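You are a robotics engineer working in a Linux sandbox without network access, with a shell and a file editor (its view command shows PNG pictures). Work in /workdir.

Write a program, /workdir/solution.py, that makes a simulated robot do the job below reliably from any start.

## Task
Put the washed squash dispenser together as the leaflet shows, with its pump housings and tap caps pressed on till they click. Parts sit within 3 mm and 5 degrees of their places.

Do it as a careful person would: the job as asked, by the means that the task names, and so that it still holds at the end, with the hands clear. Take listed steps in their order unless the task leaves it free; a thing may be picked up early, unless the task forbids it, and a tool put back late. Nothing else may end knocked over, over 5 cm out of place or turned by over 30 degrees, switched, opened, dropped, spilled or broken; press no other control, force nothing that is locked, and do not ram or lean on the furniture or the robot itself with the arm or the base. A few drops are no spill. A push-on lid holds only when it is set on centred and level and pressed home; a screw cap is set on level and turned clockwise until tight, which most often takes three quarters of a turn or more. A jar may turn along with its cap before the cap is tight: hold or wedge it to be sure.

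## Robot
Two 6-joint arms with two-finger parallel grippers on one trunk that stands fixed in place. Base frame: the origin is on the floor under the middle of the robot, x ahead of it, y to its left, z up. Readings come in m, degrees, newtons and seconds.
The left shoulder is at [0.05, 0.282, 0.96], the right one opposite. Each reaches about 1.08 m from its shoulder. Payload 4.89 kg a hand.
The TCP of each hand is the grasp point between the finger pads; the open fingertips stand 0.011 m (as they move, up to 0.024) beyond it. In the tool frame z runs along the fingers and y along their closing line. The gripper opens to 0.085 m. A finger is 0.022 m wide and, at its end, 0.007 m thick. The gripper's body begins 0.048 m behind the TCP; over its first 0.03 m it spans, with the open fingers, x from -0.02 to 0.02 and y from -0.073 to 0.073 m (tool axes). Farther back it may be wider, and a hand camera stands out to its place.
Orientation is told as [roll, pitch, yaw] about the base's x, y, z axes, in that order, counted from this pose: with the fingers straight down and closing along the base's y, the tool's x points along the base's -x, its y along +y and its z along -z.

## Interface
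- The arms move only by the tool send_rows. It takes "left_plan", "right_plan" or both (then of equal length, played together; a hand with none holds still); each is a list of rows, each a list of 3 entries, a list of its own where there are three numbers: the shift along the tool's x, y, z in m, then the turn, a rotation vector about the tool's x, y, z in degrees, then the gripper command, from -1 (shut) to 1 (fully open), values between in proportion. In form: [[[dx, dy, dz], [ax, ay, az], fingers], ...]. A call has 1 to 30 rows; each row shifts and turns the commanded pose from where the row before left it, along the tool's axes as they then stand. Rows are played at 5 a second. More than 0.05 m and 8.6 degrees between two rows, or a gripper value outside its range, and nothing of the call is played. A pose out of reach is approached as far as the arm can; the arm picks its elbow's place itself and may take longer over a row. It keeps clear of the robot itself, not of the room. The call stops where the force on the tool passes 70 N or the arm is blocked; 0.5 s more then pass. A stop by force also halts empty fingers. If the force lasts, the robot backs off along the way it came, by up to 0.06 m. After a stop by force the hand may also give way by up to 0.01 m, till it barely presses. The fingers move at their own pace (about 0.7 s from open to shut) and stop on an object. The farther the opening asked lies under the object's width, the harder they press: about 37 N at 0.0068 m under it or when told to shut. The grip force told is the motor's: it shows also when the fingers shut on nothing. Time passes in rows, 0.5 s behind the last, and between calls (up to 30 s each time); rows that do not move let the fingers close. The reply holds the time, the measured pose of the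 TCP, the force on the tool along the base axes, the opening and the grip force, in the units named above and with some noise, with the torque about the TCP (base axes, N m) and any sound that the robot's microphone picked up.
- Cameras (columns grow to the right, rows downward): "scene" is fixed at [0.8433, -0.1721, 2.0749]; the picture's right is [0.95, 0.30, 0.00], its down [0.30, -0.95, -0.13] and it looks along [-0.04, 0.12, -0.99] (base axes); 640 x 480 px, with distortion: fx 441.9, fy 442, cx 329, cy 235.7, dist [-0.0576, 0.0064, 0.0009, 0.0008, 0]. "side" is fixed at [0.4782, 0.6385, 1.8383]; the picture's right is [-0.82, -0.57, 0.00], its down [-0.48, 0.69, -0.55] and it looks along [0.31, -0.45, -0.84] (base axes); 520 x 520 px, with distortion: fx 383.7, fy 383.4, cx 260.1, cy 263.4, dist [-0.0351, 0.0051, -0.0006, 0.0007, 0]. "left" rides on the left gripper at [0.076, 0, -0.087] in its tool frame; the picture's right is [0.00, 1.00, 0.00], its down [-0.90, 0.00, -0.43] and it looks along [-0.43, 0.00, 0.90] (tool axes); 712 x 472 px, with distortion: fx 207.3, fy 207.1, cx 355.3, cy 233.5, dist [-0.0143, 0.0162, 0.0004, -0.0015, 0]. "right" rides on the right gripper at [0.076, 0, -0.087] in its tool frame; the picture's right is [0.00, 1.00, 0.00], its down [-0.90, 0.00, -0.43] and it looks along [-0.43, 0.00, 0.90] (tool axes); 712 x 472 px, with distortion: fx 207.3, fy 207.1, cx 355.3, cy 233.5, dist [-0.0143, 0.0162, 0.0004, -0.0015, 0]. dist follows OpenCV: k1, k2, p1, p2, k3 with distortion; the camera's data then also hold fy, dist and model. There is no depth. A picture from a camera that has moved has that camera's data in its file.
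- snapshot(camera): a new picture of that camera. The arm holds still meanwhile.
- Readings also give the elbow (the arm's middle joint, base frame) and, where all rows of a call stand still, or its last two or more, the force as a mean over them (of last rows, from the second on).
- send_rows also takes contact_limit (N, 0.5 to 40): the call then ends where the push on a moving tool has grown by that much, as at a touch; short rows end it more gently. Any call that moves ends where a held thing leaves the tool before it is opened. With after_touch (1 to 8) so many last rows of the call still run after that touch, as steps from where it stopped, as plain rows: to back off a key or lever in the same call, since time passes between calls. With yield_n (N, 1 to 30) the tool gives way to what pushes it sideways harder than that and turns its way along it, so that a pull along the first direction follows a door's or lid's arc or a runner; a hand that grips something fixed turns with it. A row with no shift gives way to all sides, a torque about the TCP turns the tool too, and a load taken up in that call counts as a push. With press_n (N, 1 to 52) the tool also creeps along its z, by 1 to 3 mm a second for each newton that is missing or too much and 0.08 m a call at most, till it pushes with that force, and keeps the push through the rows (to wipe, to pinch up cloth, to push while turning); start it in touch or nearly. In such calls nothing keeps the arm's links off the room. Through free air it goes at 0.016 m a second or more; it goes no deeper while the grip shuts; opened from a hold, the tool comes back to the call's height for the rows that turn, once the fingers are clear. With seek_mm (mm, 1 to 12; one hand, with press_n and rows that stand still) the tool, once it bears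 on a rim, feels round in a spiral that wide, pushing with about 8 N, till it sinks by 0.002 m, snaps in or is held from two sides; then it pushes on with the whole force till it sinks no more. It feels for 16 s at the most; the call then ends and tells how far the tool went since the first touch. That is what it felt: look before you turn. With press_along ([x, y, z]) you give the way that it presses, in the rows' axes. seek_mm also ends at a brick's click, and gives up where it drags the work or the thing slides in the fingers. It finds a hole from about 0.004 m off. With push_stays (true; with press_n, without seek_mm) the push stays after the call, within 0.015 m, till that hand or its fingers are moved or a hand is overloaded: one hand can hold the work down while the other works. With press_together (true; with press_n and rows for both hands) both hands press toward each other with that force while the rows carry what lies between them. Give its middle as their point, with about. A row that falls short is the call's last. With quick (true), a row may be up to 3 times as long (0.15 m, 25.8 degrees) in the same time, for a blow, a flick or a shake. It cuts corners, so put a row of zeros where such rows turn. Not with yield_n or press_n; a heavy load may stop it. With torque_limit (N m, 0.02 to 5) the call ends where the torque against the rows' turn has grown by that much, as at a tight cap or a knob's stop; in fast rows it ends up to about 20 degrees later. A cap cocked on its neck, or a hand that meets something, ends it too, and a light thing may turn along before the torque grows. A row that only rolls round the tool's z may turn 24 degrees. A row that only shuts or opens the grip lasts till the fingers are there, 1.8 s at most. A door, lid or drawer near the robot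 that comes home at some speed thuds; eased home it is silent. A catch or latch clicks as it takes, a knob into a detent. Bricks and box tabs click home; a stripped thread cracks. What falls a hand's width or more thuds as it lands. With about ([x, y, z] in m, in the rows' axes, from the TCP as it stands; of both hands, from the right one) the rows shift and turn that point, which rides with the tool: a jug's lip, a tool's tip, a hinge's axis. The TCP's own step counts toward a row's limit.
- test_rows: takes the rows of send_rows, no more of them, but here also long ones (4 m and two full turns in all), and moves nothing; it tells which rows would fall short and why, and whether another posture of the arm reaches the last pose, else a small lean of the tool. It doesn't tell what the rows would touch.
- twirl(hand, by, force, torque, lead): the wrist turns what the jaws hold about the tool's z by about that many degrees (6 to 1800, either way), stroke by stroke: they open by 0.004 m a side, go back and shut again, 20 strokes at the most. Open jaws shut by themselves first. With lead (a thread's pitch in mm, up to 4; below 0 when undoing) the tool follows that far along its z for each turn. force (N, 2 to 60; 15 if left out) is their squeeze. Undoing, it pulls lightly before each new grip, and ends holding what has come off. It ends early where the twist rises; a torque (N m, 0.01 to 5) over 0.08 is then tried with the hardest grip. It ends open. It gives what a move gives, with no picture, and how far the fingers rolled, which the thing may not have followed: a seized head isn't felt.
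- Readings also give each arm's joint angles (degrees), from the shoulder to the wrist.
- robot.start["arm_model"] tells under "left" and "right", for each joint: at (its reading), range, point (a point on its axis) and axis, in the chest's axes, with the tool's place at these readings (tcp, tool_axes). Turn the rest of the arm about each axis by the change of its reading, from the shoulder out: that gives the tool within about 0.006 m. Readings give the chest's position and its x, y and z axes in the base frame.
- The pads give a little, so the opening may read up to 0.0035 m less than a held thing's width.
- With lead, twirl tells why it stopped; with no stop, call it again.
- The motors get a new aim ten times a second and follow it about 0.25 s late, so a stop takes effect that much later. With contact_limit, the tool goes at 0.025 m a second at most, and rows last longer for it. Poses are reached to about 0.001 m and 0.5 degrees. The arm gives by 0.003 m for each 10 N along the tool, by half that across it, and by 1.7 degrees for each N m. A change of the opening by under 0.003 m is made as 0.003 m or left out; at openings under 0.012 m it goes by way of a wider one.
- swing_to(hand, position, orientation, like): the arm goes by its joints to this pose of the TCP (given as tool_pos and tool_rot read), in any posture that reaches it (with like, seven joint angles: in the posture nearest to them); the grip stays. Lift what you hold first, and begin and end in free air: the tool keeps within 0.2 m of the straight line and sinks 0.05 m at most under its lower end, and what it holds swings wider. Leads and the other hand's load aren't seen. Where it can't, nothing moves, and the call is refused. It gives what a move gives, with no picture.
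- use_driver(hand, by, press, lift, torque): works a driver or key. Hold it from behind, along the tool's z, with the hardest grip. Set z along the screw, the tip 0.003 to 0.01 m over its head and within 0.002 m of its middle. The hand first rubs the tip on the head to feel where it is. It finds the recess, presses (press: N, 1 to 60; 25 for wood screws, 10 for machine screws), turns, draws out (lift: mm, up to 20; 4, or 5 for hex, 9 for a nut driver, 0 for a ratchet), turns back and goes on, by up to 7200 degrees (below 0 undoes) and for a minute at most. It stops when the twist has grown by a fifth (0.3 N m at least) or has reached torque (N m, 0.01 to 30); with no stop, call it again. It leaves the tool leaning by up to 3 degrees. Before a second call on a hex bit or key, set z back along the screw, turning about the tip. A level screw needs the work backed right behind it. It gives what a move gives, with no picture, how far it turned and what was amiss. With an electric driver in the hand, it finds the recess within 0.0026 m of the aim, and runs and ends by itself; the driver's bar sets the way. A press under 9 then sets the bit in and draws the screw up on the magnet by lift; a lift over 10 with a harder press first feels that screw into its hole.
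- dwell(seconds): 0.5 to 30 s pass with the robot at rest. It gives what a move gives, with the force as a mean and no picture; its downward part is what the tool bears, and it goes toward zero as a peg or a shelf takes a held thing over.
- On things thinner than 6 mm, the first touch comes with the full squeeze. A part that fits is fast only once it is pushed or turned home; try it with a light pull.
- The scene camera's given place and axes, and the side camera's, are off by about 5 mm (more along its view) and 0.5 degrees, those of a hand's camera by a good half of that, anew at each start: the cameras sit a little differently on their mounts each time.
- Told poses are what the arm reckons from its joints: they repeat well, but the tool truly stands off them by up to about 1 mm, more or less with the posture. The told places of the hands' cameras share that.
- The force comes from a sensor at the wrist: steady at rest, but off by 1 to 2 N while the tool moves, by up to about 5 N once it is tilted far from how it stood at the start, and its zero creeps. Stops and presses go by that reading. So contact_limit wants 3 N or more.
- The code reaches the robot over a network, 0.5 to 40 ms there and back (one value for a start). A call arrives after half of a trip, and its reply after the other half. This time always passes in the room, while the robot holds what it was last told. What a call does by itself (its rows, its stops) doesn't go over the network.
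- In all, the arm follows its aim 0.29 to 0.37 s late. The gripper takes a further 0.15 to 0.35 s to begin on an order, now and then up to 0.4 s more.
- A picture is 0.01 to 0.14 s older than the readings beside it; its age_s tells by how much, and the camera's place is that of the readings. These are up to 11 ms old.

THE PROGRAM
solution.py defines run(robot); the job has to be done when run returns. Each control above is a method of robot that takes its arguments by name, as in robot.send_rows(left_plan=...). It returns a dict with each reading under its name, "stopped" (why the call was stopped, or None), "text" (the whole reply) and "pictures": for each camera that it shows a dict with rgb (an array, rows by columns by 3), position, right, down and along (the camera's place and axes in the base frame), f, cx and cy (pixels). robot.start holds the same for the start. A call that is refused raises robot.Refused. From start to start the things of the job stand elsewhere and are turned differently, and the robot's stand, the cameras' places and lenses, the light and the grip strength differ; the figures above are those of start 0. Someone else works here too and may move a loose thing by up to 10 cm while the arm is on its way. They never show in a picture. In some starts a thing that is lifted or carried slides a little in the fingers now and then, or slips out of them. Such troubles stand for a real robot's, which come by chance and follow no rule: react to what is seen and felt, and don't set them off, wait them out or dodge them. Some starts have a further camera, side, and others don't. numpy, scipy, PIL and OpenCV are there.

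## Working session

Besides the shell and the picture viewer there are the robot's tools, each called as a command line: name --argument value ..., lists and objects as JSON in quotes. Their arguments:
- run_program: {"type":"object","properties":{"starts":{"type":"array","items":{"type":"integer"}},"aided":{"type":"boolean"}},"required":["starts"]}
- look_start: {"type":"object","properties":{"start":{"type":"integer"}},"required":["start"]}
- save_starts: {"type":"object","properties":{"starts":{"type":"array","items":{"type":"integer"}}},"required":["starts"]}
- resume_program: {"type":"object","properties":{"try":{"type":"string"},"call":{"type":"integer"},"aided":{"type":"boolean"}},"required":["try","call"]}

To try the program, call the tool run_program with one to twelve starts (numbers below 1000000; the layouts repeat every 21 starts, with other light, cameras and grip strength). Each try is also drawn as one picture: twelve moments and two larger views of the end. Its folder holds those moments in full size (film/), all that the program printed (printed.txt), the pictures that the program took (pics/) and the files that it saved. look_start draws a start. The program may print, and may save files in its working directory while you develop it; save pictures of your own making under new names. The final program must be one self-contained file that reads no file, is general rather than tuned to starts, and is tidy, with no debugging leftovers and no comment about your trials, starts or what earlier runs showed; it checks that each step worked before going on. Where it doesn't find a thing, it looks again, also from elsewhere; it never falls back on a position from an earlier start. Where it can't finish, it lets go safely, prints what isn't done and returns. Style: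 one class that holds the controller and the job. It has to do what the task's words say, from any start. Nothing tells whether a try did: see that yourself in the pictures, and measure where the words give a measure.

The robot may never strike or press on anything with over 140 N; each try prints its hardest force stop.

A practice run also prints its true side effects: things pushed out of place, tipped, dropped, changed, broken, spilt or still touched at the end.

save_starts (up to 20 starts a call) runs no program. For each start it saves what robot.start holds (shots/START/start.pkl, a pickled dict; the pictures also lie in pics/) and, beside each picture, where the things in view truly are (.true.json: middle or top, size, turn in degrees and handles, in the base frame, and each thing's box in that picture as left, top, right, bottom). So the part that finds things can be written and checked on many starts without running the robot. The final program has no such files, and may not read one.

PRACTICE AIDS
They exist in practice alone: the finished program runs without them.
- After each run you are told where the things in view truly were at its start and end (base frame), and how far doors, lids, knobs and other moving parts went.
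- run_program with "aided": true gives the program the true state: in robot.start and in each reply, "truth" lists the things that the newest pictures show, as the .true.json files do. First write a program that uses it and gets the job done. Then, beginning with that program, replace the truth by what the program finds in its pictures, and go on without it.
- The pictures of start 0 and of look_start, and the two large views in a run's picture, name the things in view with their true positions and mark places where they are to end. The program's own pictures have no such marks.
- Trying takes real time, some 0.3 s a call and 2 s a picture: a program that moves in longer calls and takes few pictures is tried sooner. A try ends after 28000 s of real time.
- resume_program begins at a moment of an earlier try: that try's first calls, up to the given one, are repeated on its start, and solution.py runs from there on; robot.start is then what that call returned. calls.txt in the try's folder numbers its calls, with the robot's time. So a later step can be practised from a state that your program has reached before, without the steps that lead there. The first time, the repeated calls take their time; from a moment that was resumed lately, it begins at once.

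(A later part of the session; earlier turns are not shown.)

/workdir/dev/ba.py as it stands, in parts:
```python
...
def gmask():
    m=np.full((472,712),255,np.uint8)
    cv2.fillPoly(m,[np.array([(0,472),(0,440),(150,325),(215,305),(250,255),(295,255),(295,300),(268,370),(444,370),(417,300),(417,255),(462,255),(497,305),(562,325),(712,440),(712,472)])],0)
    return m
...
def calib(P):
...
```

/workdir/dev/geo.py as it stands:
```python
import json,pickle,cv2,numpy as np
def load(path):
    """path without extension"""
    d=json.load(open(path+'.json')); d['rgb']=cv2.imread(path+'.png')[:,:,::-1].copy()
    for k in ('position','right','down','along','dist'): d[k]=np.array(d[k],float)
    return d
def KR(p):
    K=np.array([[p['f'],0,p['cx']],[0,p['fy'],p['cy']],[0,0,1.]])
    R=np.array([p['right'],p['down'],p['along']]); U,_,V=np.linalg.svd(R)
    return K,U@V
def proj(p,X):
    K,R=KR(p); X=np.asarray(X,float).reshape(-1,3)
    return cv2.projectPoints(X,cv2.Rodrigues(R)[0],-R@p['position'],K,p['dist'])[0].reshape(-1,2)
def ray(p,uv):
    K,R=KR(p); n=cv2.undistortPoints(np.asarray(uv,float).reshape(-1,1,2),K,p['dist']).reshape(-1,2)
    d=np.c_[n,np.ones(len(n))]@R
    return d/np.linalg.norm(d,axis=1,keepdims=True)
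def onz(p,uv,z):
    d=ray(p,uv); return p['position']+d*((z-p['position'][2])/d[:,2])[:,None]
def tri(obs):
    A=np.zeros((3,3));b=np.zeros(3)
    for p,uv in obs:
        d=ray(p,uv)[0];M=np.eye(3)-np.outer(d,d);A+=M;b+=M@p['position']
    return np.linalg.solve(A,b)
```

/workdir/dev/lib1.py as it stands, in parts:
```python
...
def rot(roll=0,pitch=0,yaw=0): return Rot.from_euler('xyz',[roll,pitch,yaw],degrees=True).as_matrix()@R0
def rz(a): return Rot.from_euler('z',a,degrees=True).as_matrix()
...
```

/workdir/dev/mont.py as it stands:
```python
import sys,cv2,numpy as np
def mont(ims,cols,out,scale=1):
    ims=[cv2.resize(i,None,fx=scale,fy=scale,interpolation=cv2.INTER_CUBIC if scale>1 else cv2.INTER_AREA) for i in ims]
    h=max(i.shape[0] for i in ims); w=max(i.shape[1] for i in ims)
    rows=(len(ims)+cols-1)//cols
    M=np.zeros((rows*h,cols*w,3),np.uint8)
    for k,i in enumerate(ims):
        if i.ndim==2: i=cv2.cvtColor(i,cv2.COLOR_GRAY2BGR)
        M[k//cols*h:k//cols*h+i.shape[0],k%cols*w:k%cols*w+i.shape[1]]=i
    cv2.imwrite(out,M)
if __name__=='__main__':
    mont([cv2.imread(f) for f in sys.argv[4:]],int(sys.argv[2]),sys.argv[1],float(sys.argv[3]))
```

View /tmp/m.png

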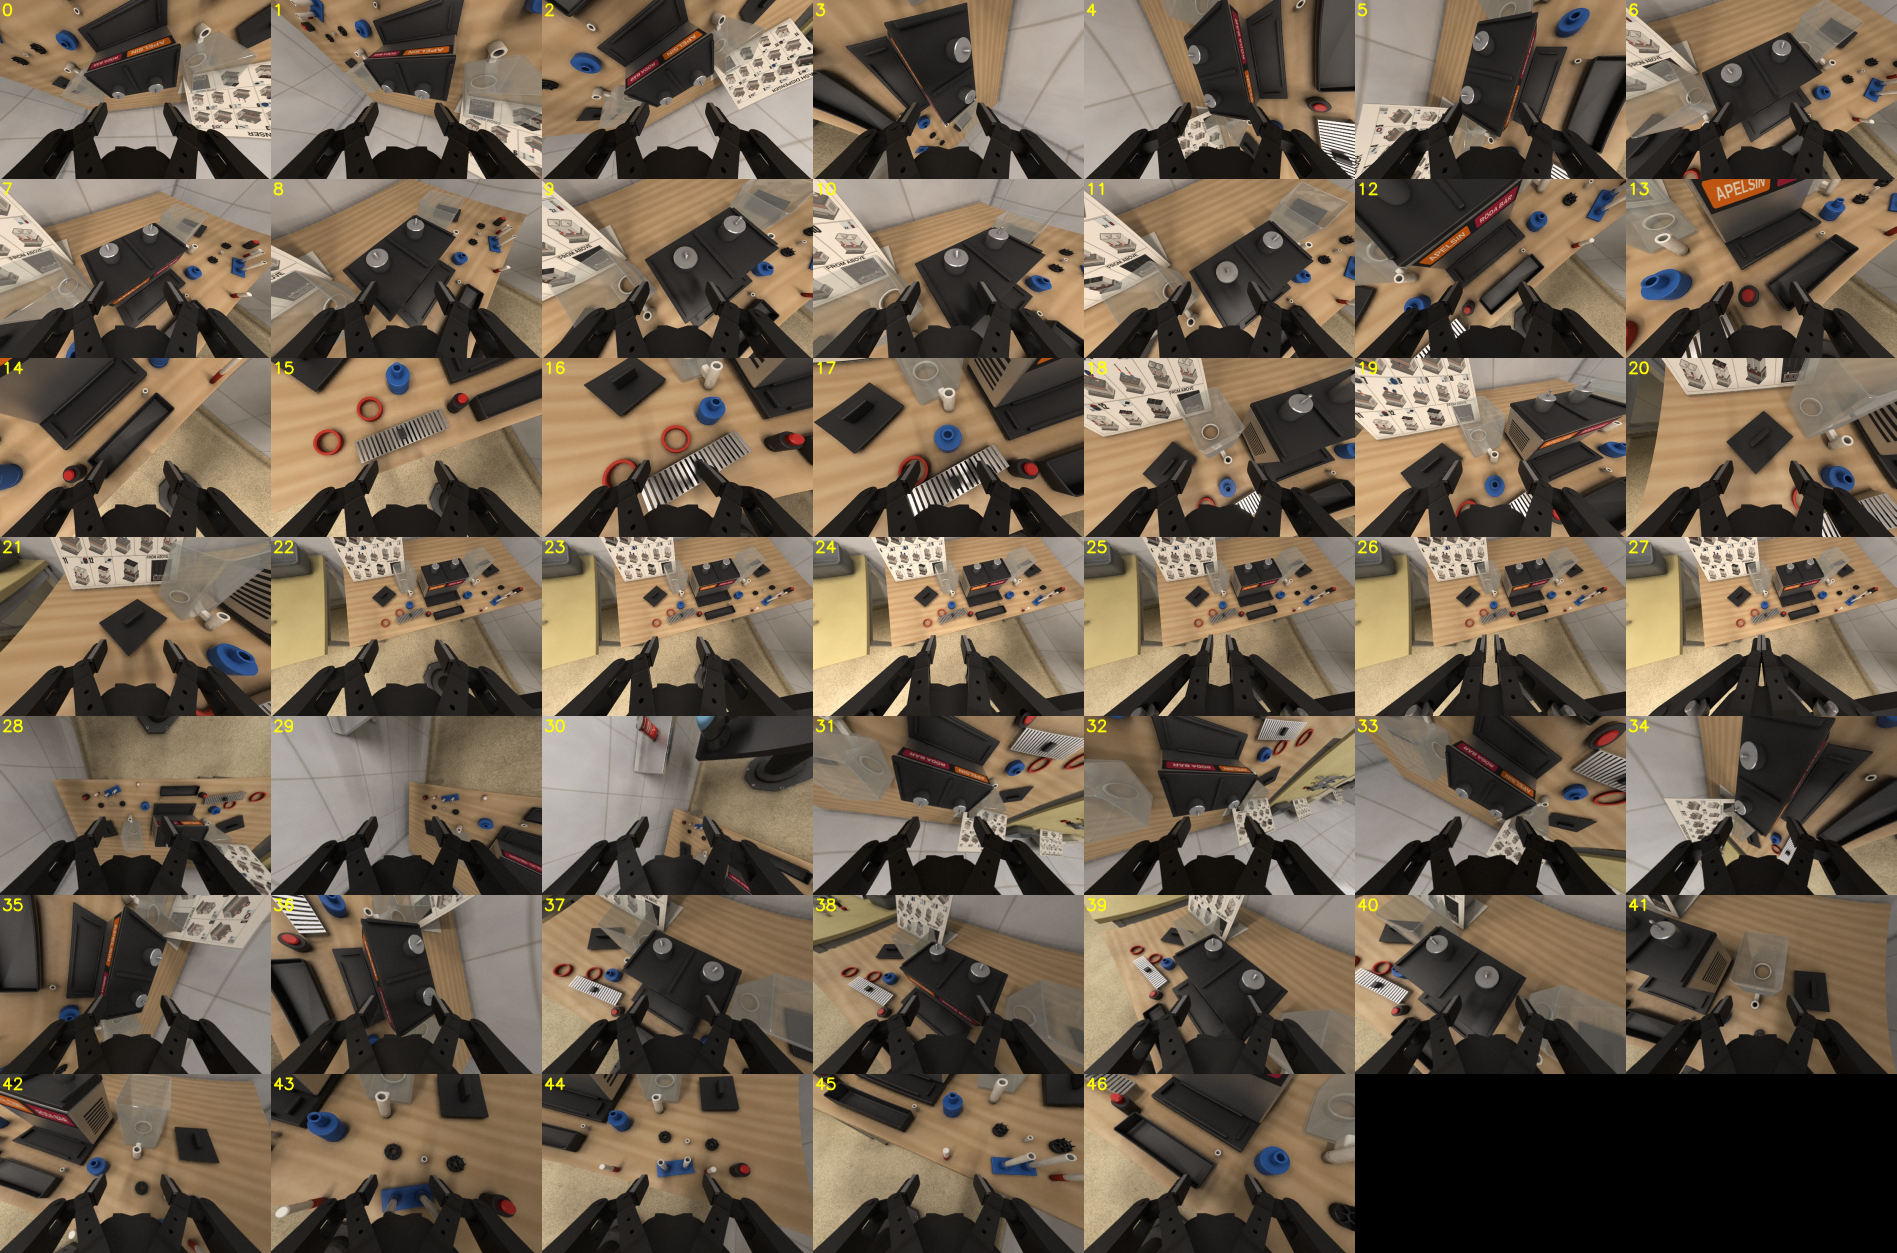

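```bash
cd /workdir/dev; python3 - <<'E'
import pickle,cv2,numpy as np
from geo import *
from lib1 import *
from mont import mont
L=pickle.load(open('../runs/005_start0/log.pkl','rb'))
np.set_printoptions(precision=2,suppress=True)
for i,(c,r,p,t) in enumerate(L):
    if i%2: continue
    R=rot(*r[c+'_tool_rot']); M=KR(p)[1]@R
    N=np.array([[0,1,0],[-0.9021,0,-0.4316],[-0.4316,0,0.9021]])
    print(i,c,R.T@(p['position']-r[c+'_tool_pos'])*1e3,Rot.from_matrix(N.T@M).as_rotvec(degrees=True),p['age_s'],r[c+'_tool_rot'])
for s in range(8):
    r=pickle.load(open(f'../shots/{s}/start.pkl','rb'))
    for c in ('left','right'):
        p=r['pictures'][c];R=rot(*r[c+'_tool_rot']); M=KR(p)[1]@R
        print(s,c,R.T@(p['position']-r[c+'_tool_pos'])*1e3,Rot.from_matrix(N.T@M).as_rotvec(degrees=True),p['f'],p['cx'],p['cy'],p['dist'])
mont([L[i][2]['rgb'][:,:,::-1] for i in (29,30)],2,'/tmp/m.png',1)
E
```

```text
0 left [ 76.08   0.28 -85.36] [-0.1   0.    0.05] 0.047 [-0.2, -30.2, -19.6]
2 left [ 76.34  -0.09 -85.44] [-0.08  0.03  0.04] 0.036 [24.5, -26.1, -35.8]
4 left [ 76.12  -0.23 -85.51] [-0.14 -0.2   0.06] 0.037 [-34.9, 0.1, 70.2]
6 left [ 76.25  -0.78 -85.47] [ 0.04 -0.18  0.05] 0.036 [-0.1, 40.3, 149.8]
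8 left [ 75.59  -0.72 -85.76] [-0.   -0.22  0.03] 0.027 [0.0, 50.1, 130.1]
10 left [ 75.75  -0.84 -85.48] [-0.01 -0.21  0.05] 0.036 [0.4, 59.9, 145.2]
12 left [ 76.45  -0.45 -85.26] [ 0.04 -0.19  0.06] 0.026 [-0.1, 30.1, 140.0]
14 left [ 76.41  -0.54 -85.28] [ 0.08 -0.22  0.01] 0.038 [-0.4, 30.1, 134.8]
16 left [ 76.44  -0.06 -85.47] [ 0.11 -0.22  0.1 ] 0.037 [1.5, 40.3, 166.0]
18 left [ 76.28  -0.12 -85.6 ] [ 0.08 -0.21  0.05] 0.039 [0.1, 40.0, 160.2]
20 left [ 76.4   -0.35 -85.35] [ 0.06 -0.14  0.1 ] 0.028 [0.1, 40.1, 170.2]
22 left [ 76.41  -0.48 -85.2 ] [ 0.09 -0.18  0.07] 0.039 [-0.2, 40.2, 164.9]
24 left [ 76.39  -0.58 -85.22] [ 0.09 -0.18  0.07] 0.03 [-0.2, 40.2, 164.9]
26 left [ 76.41  -0.48 -85.2 ] [ 0.09 -0.18  0.07] 0.021 [-0.2, 40.2, 164.9]
28 right [ 77.4  -0.6 -87.1] [-0.09 -0.03  0.03] 0.029 [0.0, 0.0, 0.0]
30 right [ 77.38  -0.57 -86.21] [-0.14 -0.05 -0.01] 0.039 [-40.3, 20.0, -0.2]
32 right [ 77.33  -0.28 -87.75] [-0.13 -0.04  0.04] 0.016 [24.0, -26.3, 4.3]
34 right [ 76.16   1.05 -87.72] [-0.05 -0.2   0.15] 0.023 [-35.1, 0.1, 110.0]
36 right [ 76.04  -0.74 -87.55] [ 0.03 -0.05  0.13] 0.04 [32.4, 24.3, -92.9]
38 right [ 75.81  -0.22 -88.31] [ 0.09 -0.08  0.11] 0.039 [0.2, 55.3, -144.9]
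40 right [ 75.68  -0.17 -87.8 ] [ 0.11 -0.03  0.1 ] 0.029 [0.3, 40.0, -144.9]
42 right [ 75.66   0.33 -88.28] [ 0.13 -0.14  0.1 ] 0.028 [0.0, 50.0, -159.7]
44 right [ 75.65   0.35 -87.81] [ 0.11 -0.12  0.06] 0.047 [-0.1, 40.2, -165.0]
46 right [ 75.29  -0.02 -88.  ] [ 0.07 -0.11  0.1 ] 0.046 [0.0, 39.7, -145.0]
0 left [ 75.5   -0.25 -85.4 ] [-0.13 -0.    0.03] 207.3 355.3 233.5 [-0.01  0.02  0.   -0.    0.  ]
0 right [ 77.5  -0.6 -87.1] [-0.11 -0.04  0.03] 207.3 355.3 233.5 [-0.01  0.02  0.   -0.    0.  ]
1 left [ 75.5   -0.33 -85.4 ] [ 0.04 -0.09  0.08] 207.3 355.3 233.5 [-0.01  0.02  0.   -0.    0.  ]
1 right [ 77.8   -0.34 -87.2 ] [ 0.02 -0.09  0.08] 207.3 355.3 233.5 [-0.01  0.02  0.   -0.    0.  ]
2 left [ 76.5  -1.1 -85.6] [-0.08 -0.11  0.07] 207.3 355.3 233.5 [-0.01  0.02  0.   -0.    0.  ]
2 right [ 77.05   1.2  -87.07] [-0.09 -0.1   0.1 ] 207.3 355.3 233.5 [-0.01  0.02  0.   -0.    0.  ]
3 left [ 75.5  -0.6 -85.2] [-0.   -0.12  0.05] 207.3 355.3 233.5 [-0.01  0.02  0.   -0.    0.  ]
3 right [ 78.05   0.45 -86.96] [ 0.05 -0.11  0.02] 207.3 355.3 233.5 [-0.01  0.02  0.   -0.    0.  ]
4 left [ 75.8   -0.38 -85.4 ] [0.01 0.07 0.11] 207.3 355.3 233.5 [-0.01  0.02  0.   -0.    0.  ]
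4 right [ 77.35  -0.04 -86.94] [0.01 0.02 0.07] 207.3 355.3 233.5 [-0.01  0.02  0.   -0.    0.  ]
5 left [ 77.3   -0.53 -85.  ] [-0.09 -0.15 -0.  ] 207.3 355.3 233.5 [-0.01  0.02  0.   -0.    0.  ]
5 right [ 75.25   1.7  -87.24] [-0.02 -0.19 -0.07] 207.3 355.3 233.5 [-0.01  0.02  0.   -0.    0.  ]
6 left [ 76.85  -0.37 -85.53] [ 0.   -0.13 -0.04] 207.3 355.3 233.5 [-0.01  0.02  0.   -0.    0.  ]
6 right [ 75.6   1.1 -87.1] [ 0.06 -0.17  0.02] 207.3 355.3 233.5 [-0.01  0.02  0.   -0.    0.  ]
7 left [ 77.     0.07 -85.7 ] [ 0.01 -0.09 -0.02] 207.3 355.3 233.5 [-0.01  0.02  0.   -0.    0.  ]
7 right [ 75.5   0.4 -87. ] [-0.07 -0.   -0.08] 207.3 355.3 233.5 [-0.01  0.02  0.   -0.    0.  ]
```

View /tmp/m.png

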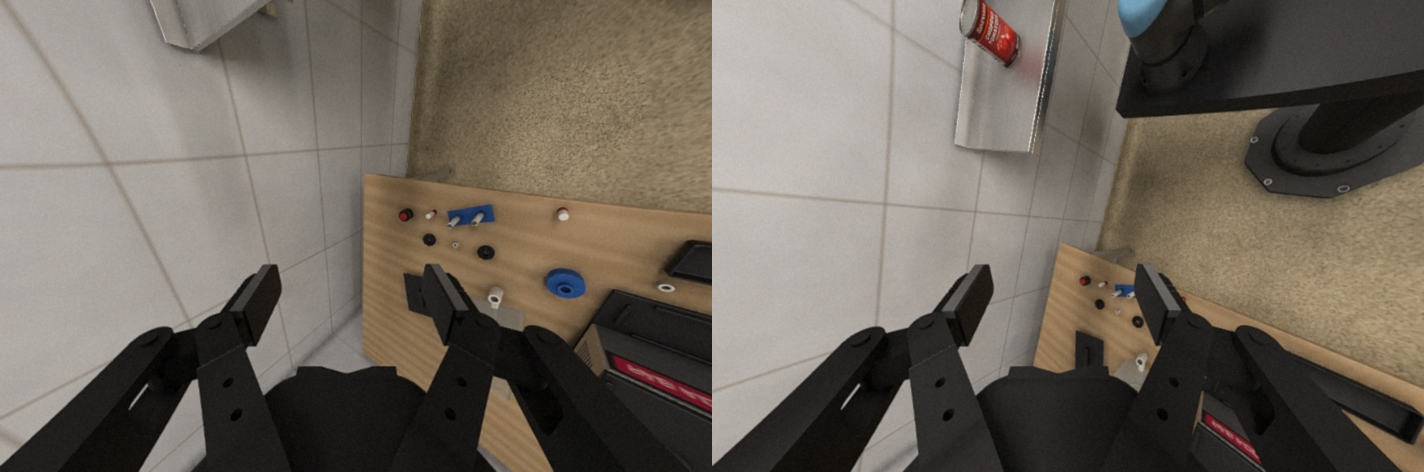

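```bash
cd /workdir/dev; python3 - <<'E'
import pickle,cv2,numpy as np
from geo import *
from lib1 import *
from ba import *
L=pickle.load(open('../runs/005_start0/log.pkl','rb'))
np.set_printoptions(precision=2,suppress=True)
N=np.array([[0,1,0],[-0.9021,0,-0.4316],[-0.4316,0,0.9021]])
for h in ('left','right'):
    A=[];y=[];A2=[];y2=[]
    for c,r,p,t in L:
        if c!=h: continue
        R=rot(*r[c+'_tool_rot']); A.append(np.c_[R,np.eye(3)]); y.append((p['position']-r[c+'_tool_pos'])*1e3)
        y2.append(Rot.from_matrix(KR(p)[1].T@N@R.T).as_rotvec(degrees=True))
    A=np.vstack(A);y=np.hstack(y);x=np.linalg.lstsq(A,y)[0];print(h,x,(A@x-y).reshape(-1,3).std(0))
    y2=np.hstack(y2);x=np.linalg.lstsq(A,y2)[0];print(h,x,(A@x-y2).reshape(-1,3).std(0))
    P=[]
    for c,r,p,t in L:
        if c==h and r[h+'_finger_gap']>0.08:
            R=rot(*r[c+'_tool_rot']);q=dict(p);q['position']=np.array(r[c+'_tool_pos'])+R@np.array([0.0765,0,-0.0865]);q['right'],q['down'],q['along']=N@R.T;P.append(q)
    calib(P)
a,b=L[29][2],L[30][2]
s=load('../shots/0/pics/000_scene')
print(tri([(a,(163,40)),(b,(955-712,145))])*1e3,tri([(a,(195,52)),(b,(1032-712,152))])*1e3,tri([(s,(81,409)),(b,(1032-712,152))])*1e3,tri([(s,(81,409)),(a,(195,52))])*1e3)
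print(onz(a,[(365,173),(363,355)],0.74)*1e3, onz(a,[(416,60),(410,170)],0.0)*1e3)
E
```

```text
left [ 76.45  -0.06 -86.76   0.87   0.05  -1.18] [0.15 0.16 0.13]
left [ 0.01  0.08  0.02 -0.15 -0.07  0.02] [0.02 0.02 0.03]
5886 med 0.38747556024060126 before 0.578347066164686 mm [-0.69 -0.21  3.09] deg [ 0.17 -0.07 -0.12] sd [0.05 0.07 0.14 0.14 0.14 0.21]
right [ 76.3    0.02 -86.86  -1.22  -0.62   0.3 ] [0.14 0.16 0.14]
right [ 0.01  0.09 -0.02 -0.11 -0.07 -0.01] [0.02 0.02 0.04]
3747 med 0.29950964446618694 before 0.5407562660442717 mm [ 2.84  1.41 -1.59] deg [-0.02 -0.25  0.27] sd [0.09 0.11 0.31 0.16 0.21 0.31]
[ 375.75 -864.84 1111.86] [ 448.33 -413.23 1218.62] [ 370.66 -602.32 1042.92] [ 452.73 -539.94 1184.72]
[[ 631.35 -697.32  740.  ]
 [1499.32 -687.47  740.  ]] [[ 168.48 -936.      0.  ]
 [ 727.8  -902.05    0.  ]]
```

```bash
cd /workdir/dev; cat > zoom.py <<'E'
import cv2,numpy as np
def zoom(rgb,x0,y0,x1,y1,s,gamma=1.0,grid=20):
    a=cv2.resize(rgb[y0:y1,x0:x1,::-1],None,fx=s,fy=s,interpolation=cv2.INTER_CUBIC)
    a=(255*(a/255.)**gamma).astype(np.uint8)
    if grid:
        for x in range((x0//grid+1)*grid,x1,grid):
            X=int((x-x0+.5)*s); cv2.line(a,(X,0),(X,8),(0,255,255),1); cv2.putText(a,str(x),(X-12,20),0,0.4,(0,255,255),1)
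        for y in range((y0//grid+1)*grid,y1,grid):
            Y=int((y-y0+.5)*s); cv2.line(a,(0,Y),(8,Y),(0,255,255),1); cv2.putText(a,str(y),(10,Y+4),0,0.4,(0,255,255),1)
        for x in range((x0//grid+1)*grid,x1,grid):
            for y in range((y0//grid+1)*grid,y1,grid): cv2.circle(a,(int((x-x0+.5)*s),int((y-y0+.5)*s)),1,(0,255,0),-1)
    return a
E
python3 - <<'E'
import pickle,cv2
from zoom import zoom
from geo import *
p=load('../runs/003_start0/pics/006_left')
cv2.imwrite('/tmp/m.png',zoom(p['rgb'],0,240,370,472,5,0.55))
E
```

```text
(no output)
```

View /tmp/m.png

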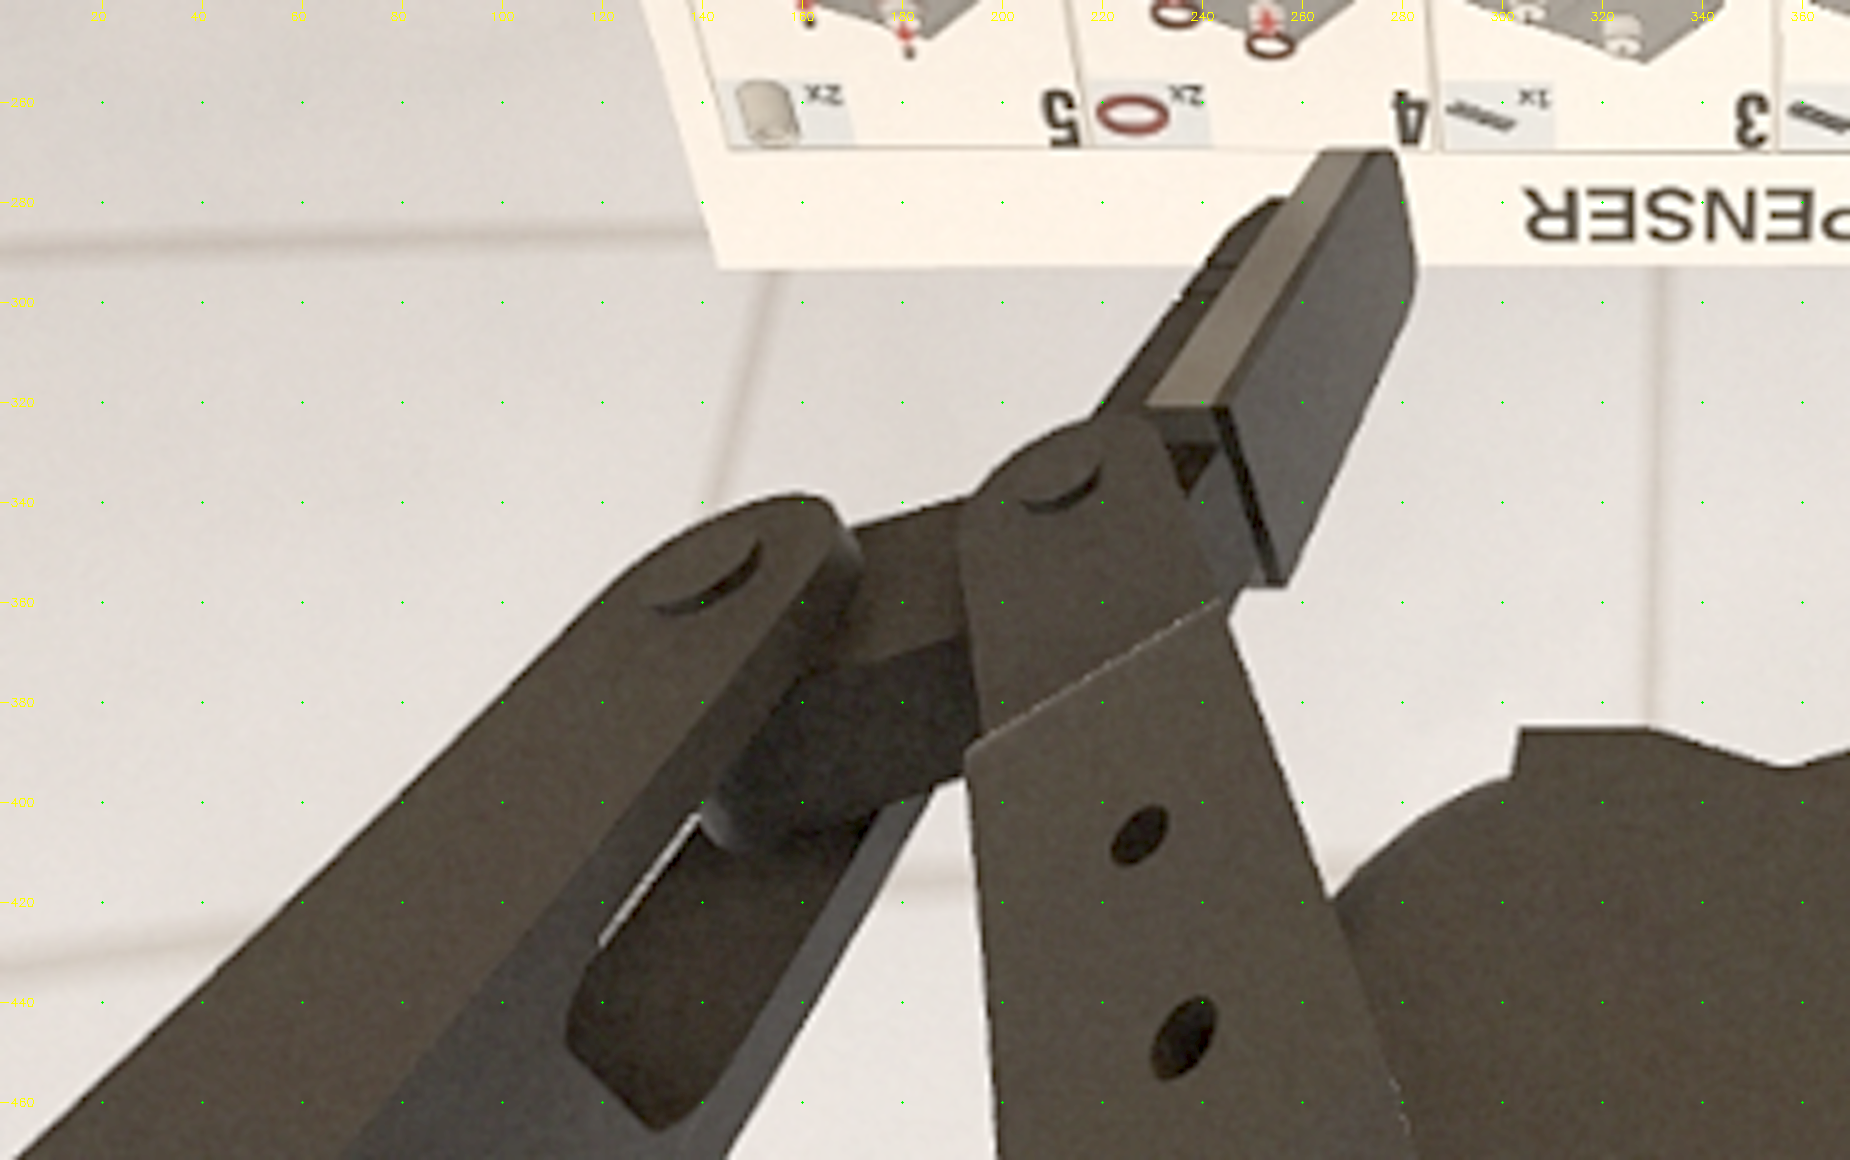

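```bash
cd /workdir/dev; cat > ef.py <<'E'
"""dev edge fitter with free dimensions"""
import pickle,cv2,numpy as np
from types import SimpleNamespace as NS
from scipy.optimize import least_squares
from lib1 import rot,Rot,rz
from ba import gmask
NOM=np.array([[0,1,0],[-0.9021,0,-0.4316],[-0.4316,0,0.9021]]); NOM=Rot.from_matrix(NOM).as_matrix()
CAM=np.array([0.0764,0,-0.0868])
def mkview(p,tp,tR,hand):
    v=NS(rgb=p['rgb'],f=np.array([p['f'],p['fy']]),c=np.array([p['cx'],p['cy']]),dist=np.array(p['dist']),tp=np.array(tp),tR=tR,hand=hand,ch={})
    setcal(v,np.zeros(6)); return v
def setcal(v,d):
    v.C=v.tp+v.tR@(CAM+d[:3]*1e-3); v.R=NOM@Rot.from_rotvec(d[3:],degrees=True).as_matrix().T@v.tR.T
def views(run):
    L=pickle.load(open(f'/workdir/runs/{run}/log.pkl','rb'))
    return [mkview(p,r[c+'_tool_pos'],rot(*r[c+'_tool_rot']),c) for c,r,p,t in L if c in('left','right')]
def project(v,X):
    q=(X-v.C)@v.R.T; z=np.maximum(q[...,2],1e-3); x=q[...,0]/z; y=q[...,1]/z; r2=np.minimum(x*x+y*y,6); k1,k2,p1,p2,k3=v.dist
    g=1+k1*r2+k2*r2*r2
    return np.stack([x*g+2*p1*x*y+p2*(r2+2*x*x),y*g+p1*(r2+2*y*y)+2*p2*x*y],-1)*v.f+v.c
def rays(v,uv):
    K=np.array([[v.f[0],0,v.c[0]],[0,v.f[1],v.c[1]],[0,0,1]])
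    n=cv2.undistortPoints(np.asarray(uv,float).reshape(-1,1,2),K,v.dist).reshape(-1,2)
    d=np.c_[n,np.ones(len(n))]@v.R; return d/np.linalg.norm(d,axis=1,keepdims=True)
def tri(*obs):
    A=np.zeros((3,3));b=np.zeros(3)
    for v,uv in obs:
        d=rays(v,uv)[0];M=np.eye(3)-np.outer(d,d);A+=M;b+=M@v.C
    return np.linalg.solve(A,b)
def chan(v,n):
    if n not in v.ch:
        a=v.rgb.astype(np.float32); R,G,B=a[...,0],a[...,1],a[...,2]
        v.ch[n]=cv2.GaussianBlur({'dark':-(R+G)/2,'light':(R+G+B)/3,'any':(R+G+B)/3,'white':B,'red':R-1.3*G,'blue':B-0.55*R}[n],(0,0),0.6)
    return v.ch[n]
def search(v,P,T,N,ch,rng):
    u=project(v,P); t=project(v,P+T*1e-4)-u; t/=np.linalg.norm(t,axis=1,keepdims=True)+1e-12
    n=np.c_[-t[:,1],t[:,0]]; n*=np.where((n*(project(v,P+N*1e-4)-u)).sum(1)<0,-1,1)[:,None]
    s=np.arange(-rng-1,rng+1.01,0.25)
    prof=0
    for k in (-1,0,1):
        g=(u[:,None]+s[None,:,None]*n[:,None]+k*t[:,None]).astype(np.float32)
        prof=prof+cv2.remap(chan(v,ch),g[...,0],g[...,1],cv2.INTER_CUBIC,borderMode=cv2.BORDER_REPLICATE)/3
    d=prof[:,:-4]-prof[:,4:]; s=s[2:-2]
    if ch=='any': d=np.abs(d)
    pk=(d[:,1:-1]>=d[:,:-2])&(d[:,1:-1]>d[:,2:])
    sc=d[:,1:-1]*pk*np.exp(-0.5*(s[1:-1]/rng)**2); k=sc.argmax(1)+1; i=np.arange(len(k))
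    a,b,c=d[i,k-1],d[i,k],d[i,k+1]
    off=s[k]+0.25*0.5*(a-c)/np.minimum(a-2*b+c,-1e-6)
    st=np.where(sc.max(1)>0,b,0)
    return u+off[:,None]*n,n,st
GM=gmask()
def inimg(v,P):
    u=project(v,P); ok=(u[:,0]>5)&(u[:,0]<706)&(u[:,1]>5)&(u[:,1]<466)&((P-v.C)@v.R[2]>0.03)
    ui=np.clip(u,0,[711,471]).astype(int); return ok&(GM[ui[:,1],ui[:,0]]>0)
def circle(cx,cy,r,z,sg=1,n=48):
    a=np.arange(n)*2*np.pi/n; e=np.c_[np.cos(a),np.sin(a),0*a]
    return np.array([cx,cy,z])+r*e,np.c_[-e[:,1],e[:,0],0*a],sg*e
def seg(a,b,N,n=20):
    a,b=np.array(a,float),np.array(b,float); t=np.linspace(0.08,0.92,n)[:,None]
    return a+(b-a)*t,np.tile((b-a)/np.linalg.norm(b-a),(n,1)),np.tile(np.array(N,float),(n,1))
def wall(cx,cy,r,z0,z1,cam,n=8):
    d=cam[:2]-[cx,cy]; D=np.linalg.norm(d); a0=np.arctan2(d[1],d[0]); b=np.arccos(min(1,r/D))
    o=[seg([cx+r*np.cos(a),cy+r*np.sin(a),z0],[cx+r*np.cos(a),cy+r*np.sin(a),z1],[np.cos(a),np.sin(a),0],n) for a in (a0-b,a0+b)]
    return tuple(np.vstack(x) for x in zip(*o))
def fit(V,objs,par,free,cal,freecal=(),rngs=(6,4,3,2,1.5,1.5),minst=4,verbose=True):
    """objs: list of (name, fn, view indices); fn(par,cam_local_mm)->list of (P,T,N,ch,vis) in mm; pose par[name+'x'..]"""
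    def frame(name,par): return np.array([par[name+'x'],par[name+'y'],par['tz']])*1e-3,rz(par.get(name+'a',0))
    def feats(name,fn,v,par):
        o,R=frame(name,par); cam=(v.C-o)@R*1e3; out=[]
        for P,T,N,ch,vis in fn(par,cam):
            f=((cam-P)*N).sum(1)
            ok={'all':np.ones(len(P),bool),'near':f>0,'far':f<0,'no':np.zeros(len(P),bool)}[vis] if isinstance(vis,str) else vis
            out.append((P@R.T*1e-3+o,T@R.T,N@R.T,ch,ok))
        return out
    def unpack(x):
        p=dict(par); p.update(zip(free,x)); c=dict(cal)
        for i,h in enumerate(freecal): c[h]=x[len(free)+6*i:len(free)+6*i+6]
        for v in V: setcal(v,c[v.hand])
        return p,c
    x=np.r_[[par[k] for k in free],np.ravel([cal[h] for h in freecal])]
    for rng in rngs:
        p,c=unpack(x); M=[]
        for name,fn,idx in objs:
            for i in idx:
                v=V[i]; sel=[];U=[];Nn=[];W=[]
                for P,T,N,ch,ok in feats(name,fn,v,p):
                    u,n,st=search(v,P,T,N,ch,rng); sel.append(ok&inimg(v,P)&(st>minst));U.append(u);Nn.append(n);W.append(np.minimum(1,st/15))
                sel=np.hstack(sel); M.append((name,fn,v,sel,np.vstack(U)[sel],np.vstack(Nn)[sel],np.hstack(W)[sel]))
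        x0=x.copy()
        def res(x):
            p,c=unpack(x)
            return np.hstack([((project(v,np.vstack([f[0] for f in feats(name,fn,v,p)])[sel])-U)*Nn).sum(1)*W for name,fn,v,sel,U,Nn,W in M]+[(x-x0)*0.05])
        r=least_squares(res,x,loss='cauchy',f_scale=max(0.3,rng/5),max_nfev=6); x=r.x
    p,c=unpack(x); e=res(x); sd=np.sqrt(np.diag(np.linalg.inv(r.jac.T@r.jac)))*0.5
    if verbose:
        print('n',len(e),'med',np.median(np.abs(e)).round(3),' '.join(f'{k}={p[k]:.2f}({s:.2f})' for k,s in zip(free,sd)))
        for i,h in enumerate(freecal): print(h,c[h].round(3),sd[len(free)+6*i:][:6].round(3))
    def draw(i,s=3,box=None,gamma=0.7):
        v=V[i]; U=np.vstack([project(v,P)[ok&inimg(v,P)] for name,fn,idx in objs for P,T,N,ch,ok in feats(name,fn,v,p) if i in idx])
        x0,y0,x1,y1=box or np.clip(np.r_[U.min(0)-12,U.max(0)+12],0,[712,472]*2).astype(int)
        a=cv2.resize(v.rgb[y0:y1,x0:x1,::-1],None,fx=s,fy=s,interpolation=cv2.INTER_CUBIC); a=(255*(a/255.)**gamma).astype(np.uint8)
        for u in U: cv2.circle(a,tuple(np.round(((u-[x0,y0]+.5)*s-.5)*16).astype(int).tolist()),16,(0,255,0),-1,cv2.LINE_AA,4)
        return a
    return p,c,draw
def ortho(v,z,x0,x1,y0,y1,res=0.5):
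    X,Y=np.meshgrid(np.arange(x1,x0,-res),np.arange(y1,y0,-res),indexing='ij')
    u=project(v,np.stack([X,Y,0*X+z],-1)*1e-3).astype(np.float32)
    a=cv2.remap(v.rgb[:,:,::-1],u[...,0],u[...,1],cv2.INTER_CUBIC); a=(255*(a/255.)**0.6).astype(np.uint8)
    for x in range(int(x0//20+1)*20,int(x1),20):
        cv2.putText(a,str(x),(0,int((x1-x)/res)+4),0,0.35,(0,255,255),1)
        for y in range(int(y0//20+1)*20,int(y1),20): cv2.circle(a,(int((y1-y)/res),int((x1-x)/res)),1,(0,255,0),-1)
    for y in range(int(y0//20+1)*20,int(y1),20): cv2.putText(a,str(y),(int((y1-y)/res)-10,10),0,0.35,(0,255,255),1)
    return a
def views004():
    from geo import load,KR
    import glob
    B={'left':np.array([0.87,0.05,-1.18])*1e-3,'right':np.array([-1.22,-0.62,0.3])*1e-3}; Br={'left':[-0.15,-0.07,0.02],'right':[-0.11,-0.07,-0.01]}
    out=[]
    for f in sorted(glob.glob('/workdir/runs/004_start0/pics/*t.png'))[2:]:
        p=load(f[:-4]); h='left' if 'left' in f else 'right'
        tR=Rot.from_rotvec(Br[h],degrees=True).as_matrix().T@KR(p)[1].T@NOM@Rot.from_rotvec([0,0.085,0],degrees=True).as_matrix().T
        v=mkview(p,p['position']-B[h]-tR@CAM,tR,h); v.name=f[-13:-4]; out.append(v)
    return out
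E
python3 - <<'E'
from ef import *
from mont import mont
V=views('005_start0')
def tocal(d): return np.r_[NOM.T@d[:3],NOM.T@d[3:]]
cal={'left':tocal(np.array([-0.69,-0.21,3.09,0.17,-0.07,-0.12]))+[0.1,0,0.3,0,0,0],'right':tocal(np.array([2.84,1.41,-1.59,-0.02,-0.25,0.27]))+[0.1,0,0.3,0,0,0]}
print(cal); pickle.dump(cal,open('cal0.pkl','wb'))
V4=views004()
for v in V+V4: setcal(v,cal[v.hand])
print(tri((V4[2],[(606-444/1.904,340-(918-647)/1.904)]),(V4[3],[(606-(1413-952)/1.904,340-(885-647)/1.904)])))
mont([ortho(V[11],z,820,1050,-160,170) for z in (865,)]+[ortho(V[9],865,820,1050,-160,170),ortho(V[12],746,700,930,-160,170),ortho(V4[5],746,700,930,-160,170)],2,'/tmp/m.png',1.2)
E
```

```text
{'left': array([-1.04416698, -0.69      ,  3.17803439,  0.11493538,  0.17      ,
       -0.07803754]), 'right': array([-0.48569856,  2.84      , -1.74283068,  0.10898957, -0.02      ,
        0.35145593])}
[0.9491252  0.06379576 0.91957829]
```

View /tmp/m.png

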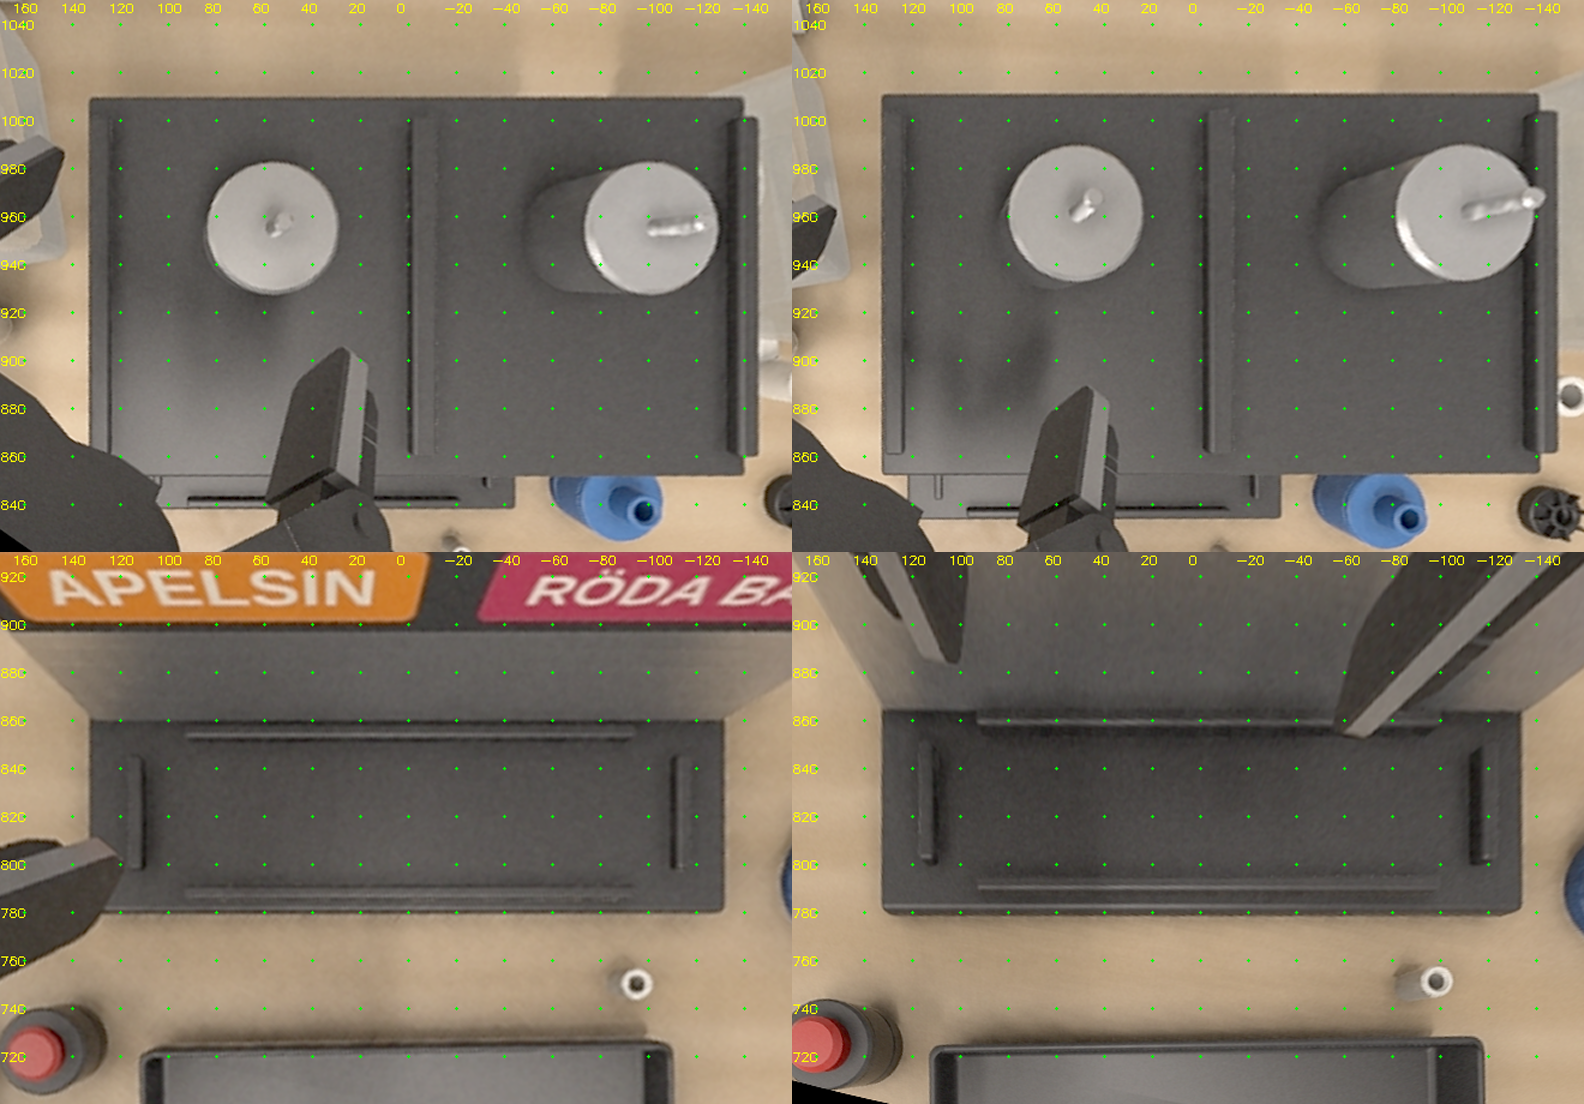

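```bash
cd /workdir/dev; cat > m_base.py <<'E'
from ef import *
from mont import mont
V=views('005_start0'); n5=len(V); V+=views004(); cal=pickle.load(open('cal0.pkl','rb'))
def base(p,cam):
    o=[]
    for s in (-1,1):
        y=s*p['hy']
        o.append((*circle(0,y,p['hr'],p['hz']),'light','far' if cam[2]>p['hz']+15 else 'no'))
        o.append((*wall(0,y,p['pr'],p['hz']+2,p['pz']-1,cam,5),'any','all' if np.hypot(*(cam[:2]-[0,y]))>60 and cam[2]>p['hz'] and np.linalg.norm(cam-[0,y,170])<160 else 'no'))
    hi=cam[2]>p['dz']+30
    o.append((*seg([p['db'],-115,p['dz']],[p['db'],115,p['dz']],[1,0,0],40),'dark','far' if hi and cam[2]>200 else 'no'))
    for s in (-1,1):
        o.append((*seg([p['df']+10,s*p['dw'],p['rz']],[p['db']-10,s*p['dw'],p['rz']],[0,s,0],30),'dark','all' if hi and s*cam[1]<110 else 'no'))
        o.append((*seg([p['af'],s*p['aw'],p['az']],[-100,s*p['aw'],p['az']],[0,s,0],15),'dark','all' if s*cam[1]<120 and cam[0]<-95 else 'no'))
        o.append((*seg([p['fx'],s*p['l0'],p['lz0']],[p['fx'],s*p['l1'],p['lz0']],[0,0,-1],20),'red','all' if cam[0]<-140 else 'no'))
        o.append((*seg([p['fx'],s*p['l0'],p['lz1']],[p['fx'],s*p['l1'],p['lz1']],[0,0,1],20),'red','all' if cam[0]<-140 else 'no'))
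        o.append((*seg([p['fx'],s*p['l0'],p['lz0']+2],[p['fx'],s*p['l0'],p['lz1']-2],[0,-s,0],8),'red','all' if cam[0]<-140 else 'no'))
        o.append((*seg([p['fx'],s*p['l1'],p['lz0']+2],[p['fx'],s*p['l1'],p['lz1']-2],[0,s,0],8),'red','all' if cam[0]<-140 else 'no'))
    o.append((*seg([p['af'],-125,p['az']],[p['af'],125,p['az']],[-1,0,0],40),'dark','all' if p['af']+10<cam[0]<-70 else 'no'))
    o.append((*seg([p['af'],-125,0],[p['af'],125,0],[-1,0,0],40),'dark','all' if p['af']-10>cam[0] else 'no'))
    return o
par=dict(tz=740,bx=949,by=0,ba=0,hy=64,hr=22,hz=163,pr=3,pz=179,db=55,df=-92,dz=132,dw=131,rz=136,af=-167,aw=132,az=8,fx=-89,l0=8,l1=122,lz0=92,lz1=115)
if __name__=='__main__':
    for v in V: setcal(v,cal[v.hand])
    W=V[n5:]
    def q(x,y,ox,oy): return [(606-(x-ox)/1.904-.5,340-(y-oy)/1.904-.5)]
    print(tri((W[4],q(122,1712,0,1294)),(W[7],q(1211,159,952,0))),tri((W[4],q(458,1742,0,1294)),(W[7],q(1371,202,952,0))),tri((W[4],q(693,1588,0,1294)),(W[7],q(1529,169,952,0))))
    par.update(lz0=88,lz1=114)
    idx=[i for i in list(range(0,15))+[18,19]+list(range(31,42))+list(range(n5,n5+8))]
    p,c,draw=fit(V,[('b',base,idx)],par,['bx','by','ba','hy','hr','hz','db','dz','dw','rz','af','aw','az','fx','l0','l1','lz0','lz1','pr'],cal,rngs=(8,6,4,3,2))
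    p,c,draw=fit(V,[('b',base,idx)],p,['bx','by','ba','hy','hr','hz','db','dz','dw','rz','af','aw','az','fx','l0','l1','lz0','lz1','pr'],cal,('left','right'),rngs=(3,2,1.5,1.5))
    pickle.dump((p,c),open('base1.pkl','wb'))
    mont([draw(i,2,(120,40,600,330)) for i in (0,7,11,n5+4)],2,'/tmp/m.png',0.9)
E
time python3 m_base.py
```

```text
[0.85404443 0.11728015 0.85372604] [0.8362538  0.01151206 0.82354456] [ 0.85507769 -0.11634985  0.85376735]
n 6335 med 0.368 bx=950.78(0.06) by=0.76(0.02) ba=0.02(0.01) hy=62.99(0.04) hr=21.75(0.05) hz=162.96(0.08) db=55.67(0.12) dz=133.25(0.11) dw=129.33(0.06) rz=138.65(0.07) af=-171.35(0.07) aw=130.45(0.07) az=9.74(0.12) fx=-95.68(0.08) l0=8.71(0.09) l1=117.42(0.08) lz0=104.58(0.12) lz1=114.36(0.10) pr=1.48(0.10)
n 6169 med 0.255 bx=950.69(0.05) by=0.80(0.02) ba=-0.05(0.02) hy=63.05(0.04) hr=21.82(0.05) hz=163.05(0.08) db=55.39(0.11) dz=133.57(0.11) dw=128.98(0.07) rz=139.02(0.07) af=-171.44(0.07) aw=130.37(0.10) az=10.01(0.15) fx=-95.92(0.08) l0=8.68(0.08) l1=117.05(0.07) lz0=105.27(0.14) lz1=114.70(0.12) pr=1.85(0.10)
left [-0.802 -0.004  2.927  0.179  0.131 -0.01 ] [0.066 0.061 0.085 0.013 0.015 0.011]
right [ 0.66   3.326 -0.822  0.086 -0.209  0.458] [0.16  0.132 0.107 0.027 0.036 0.016]
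real	0m33.657s
user	0m37.485s
sys	0m0.316s
```

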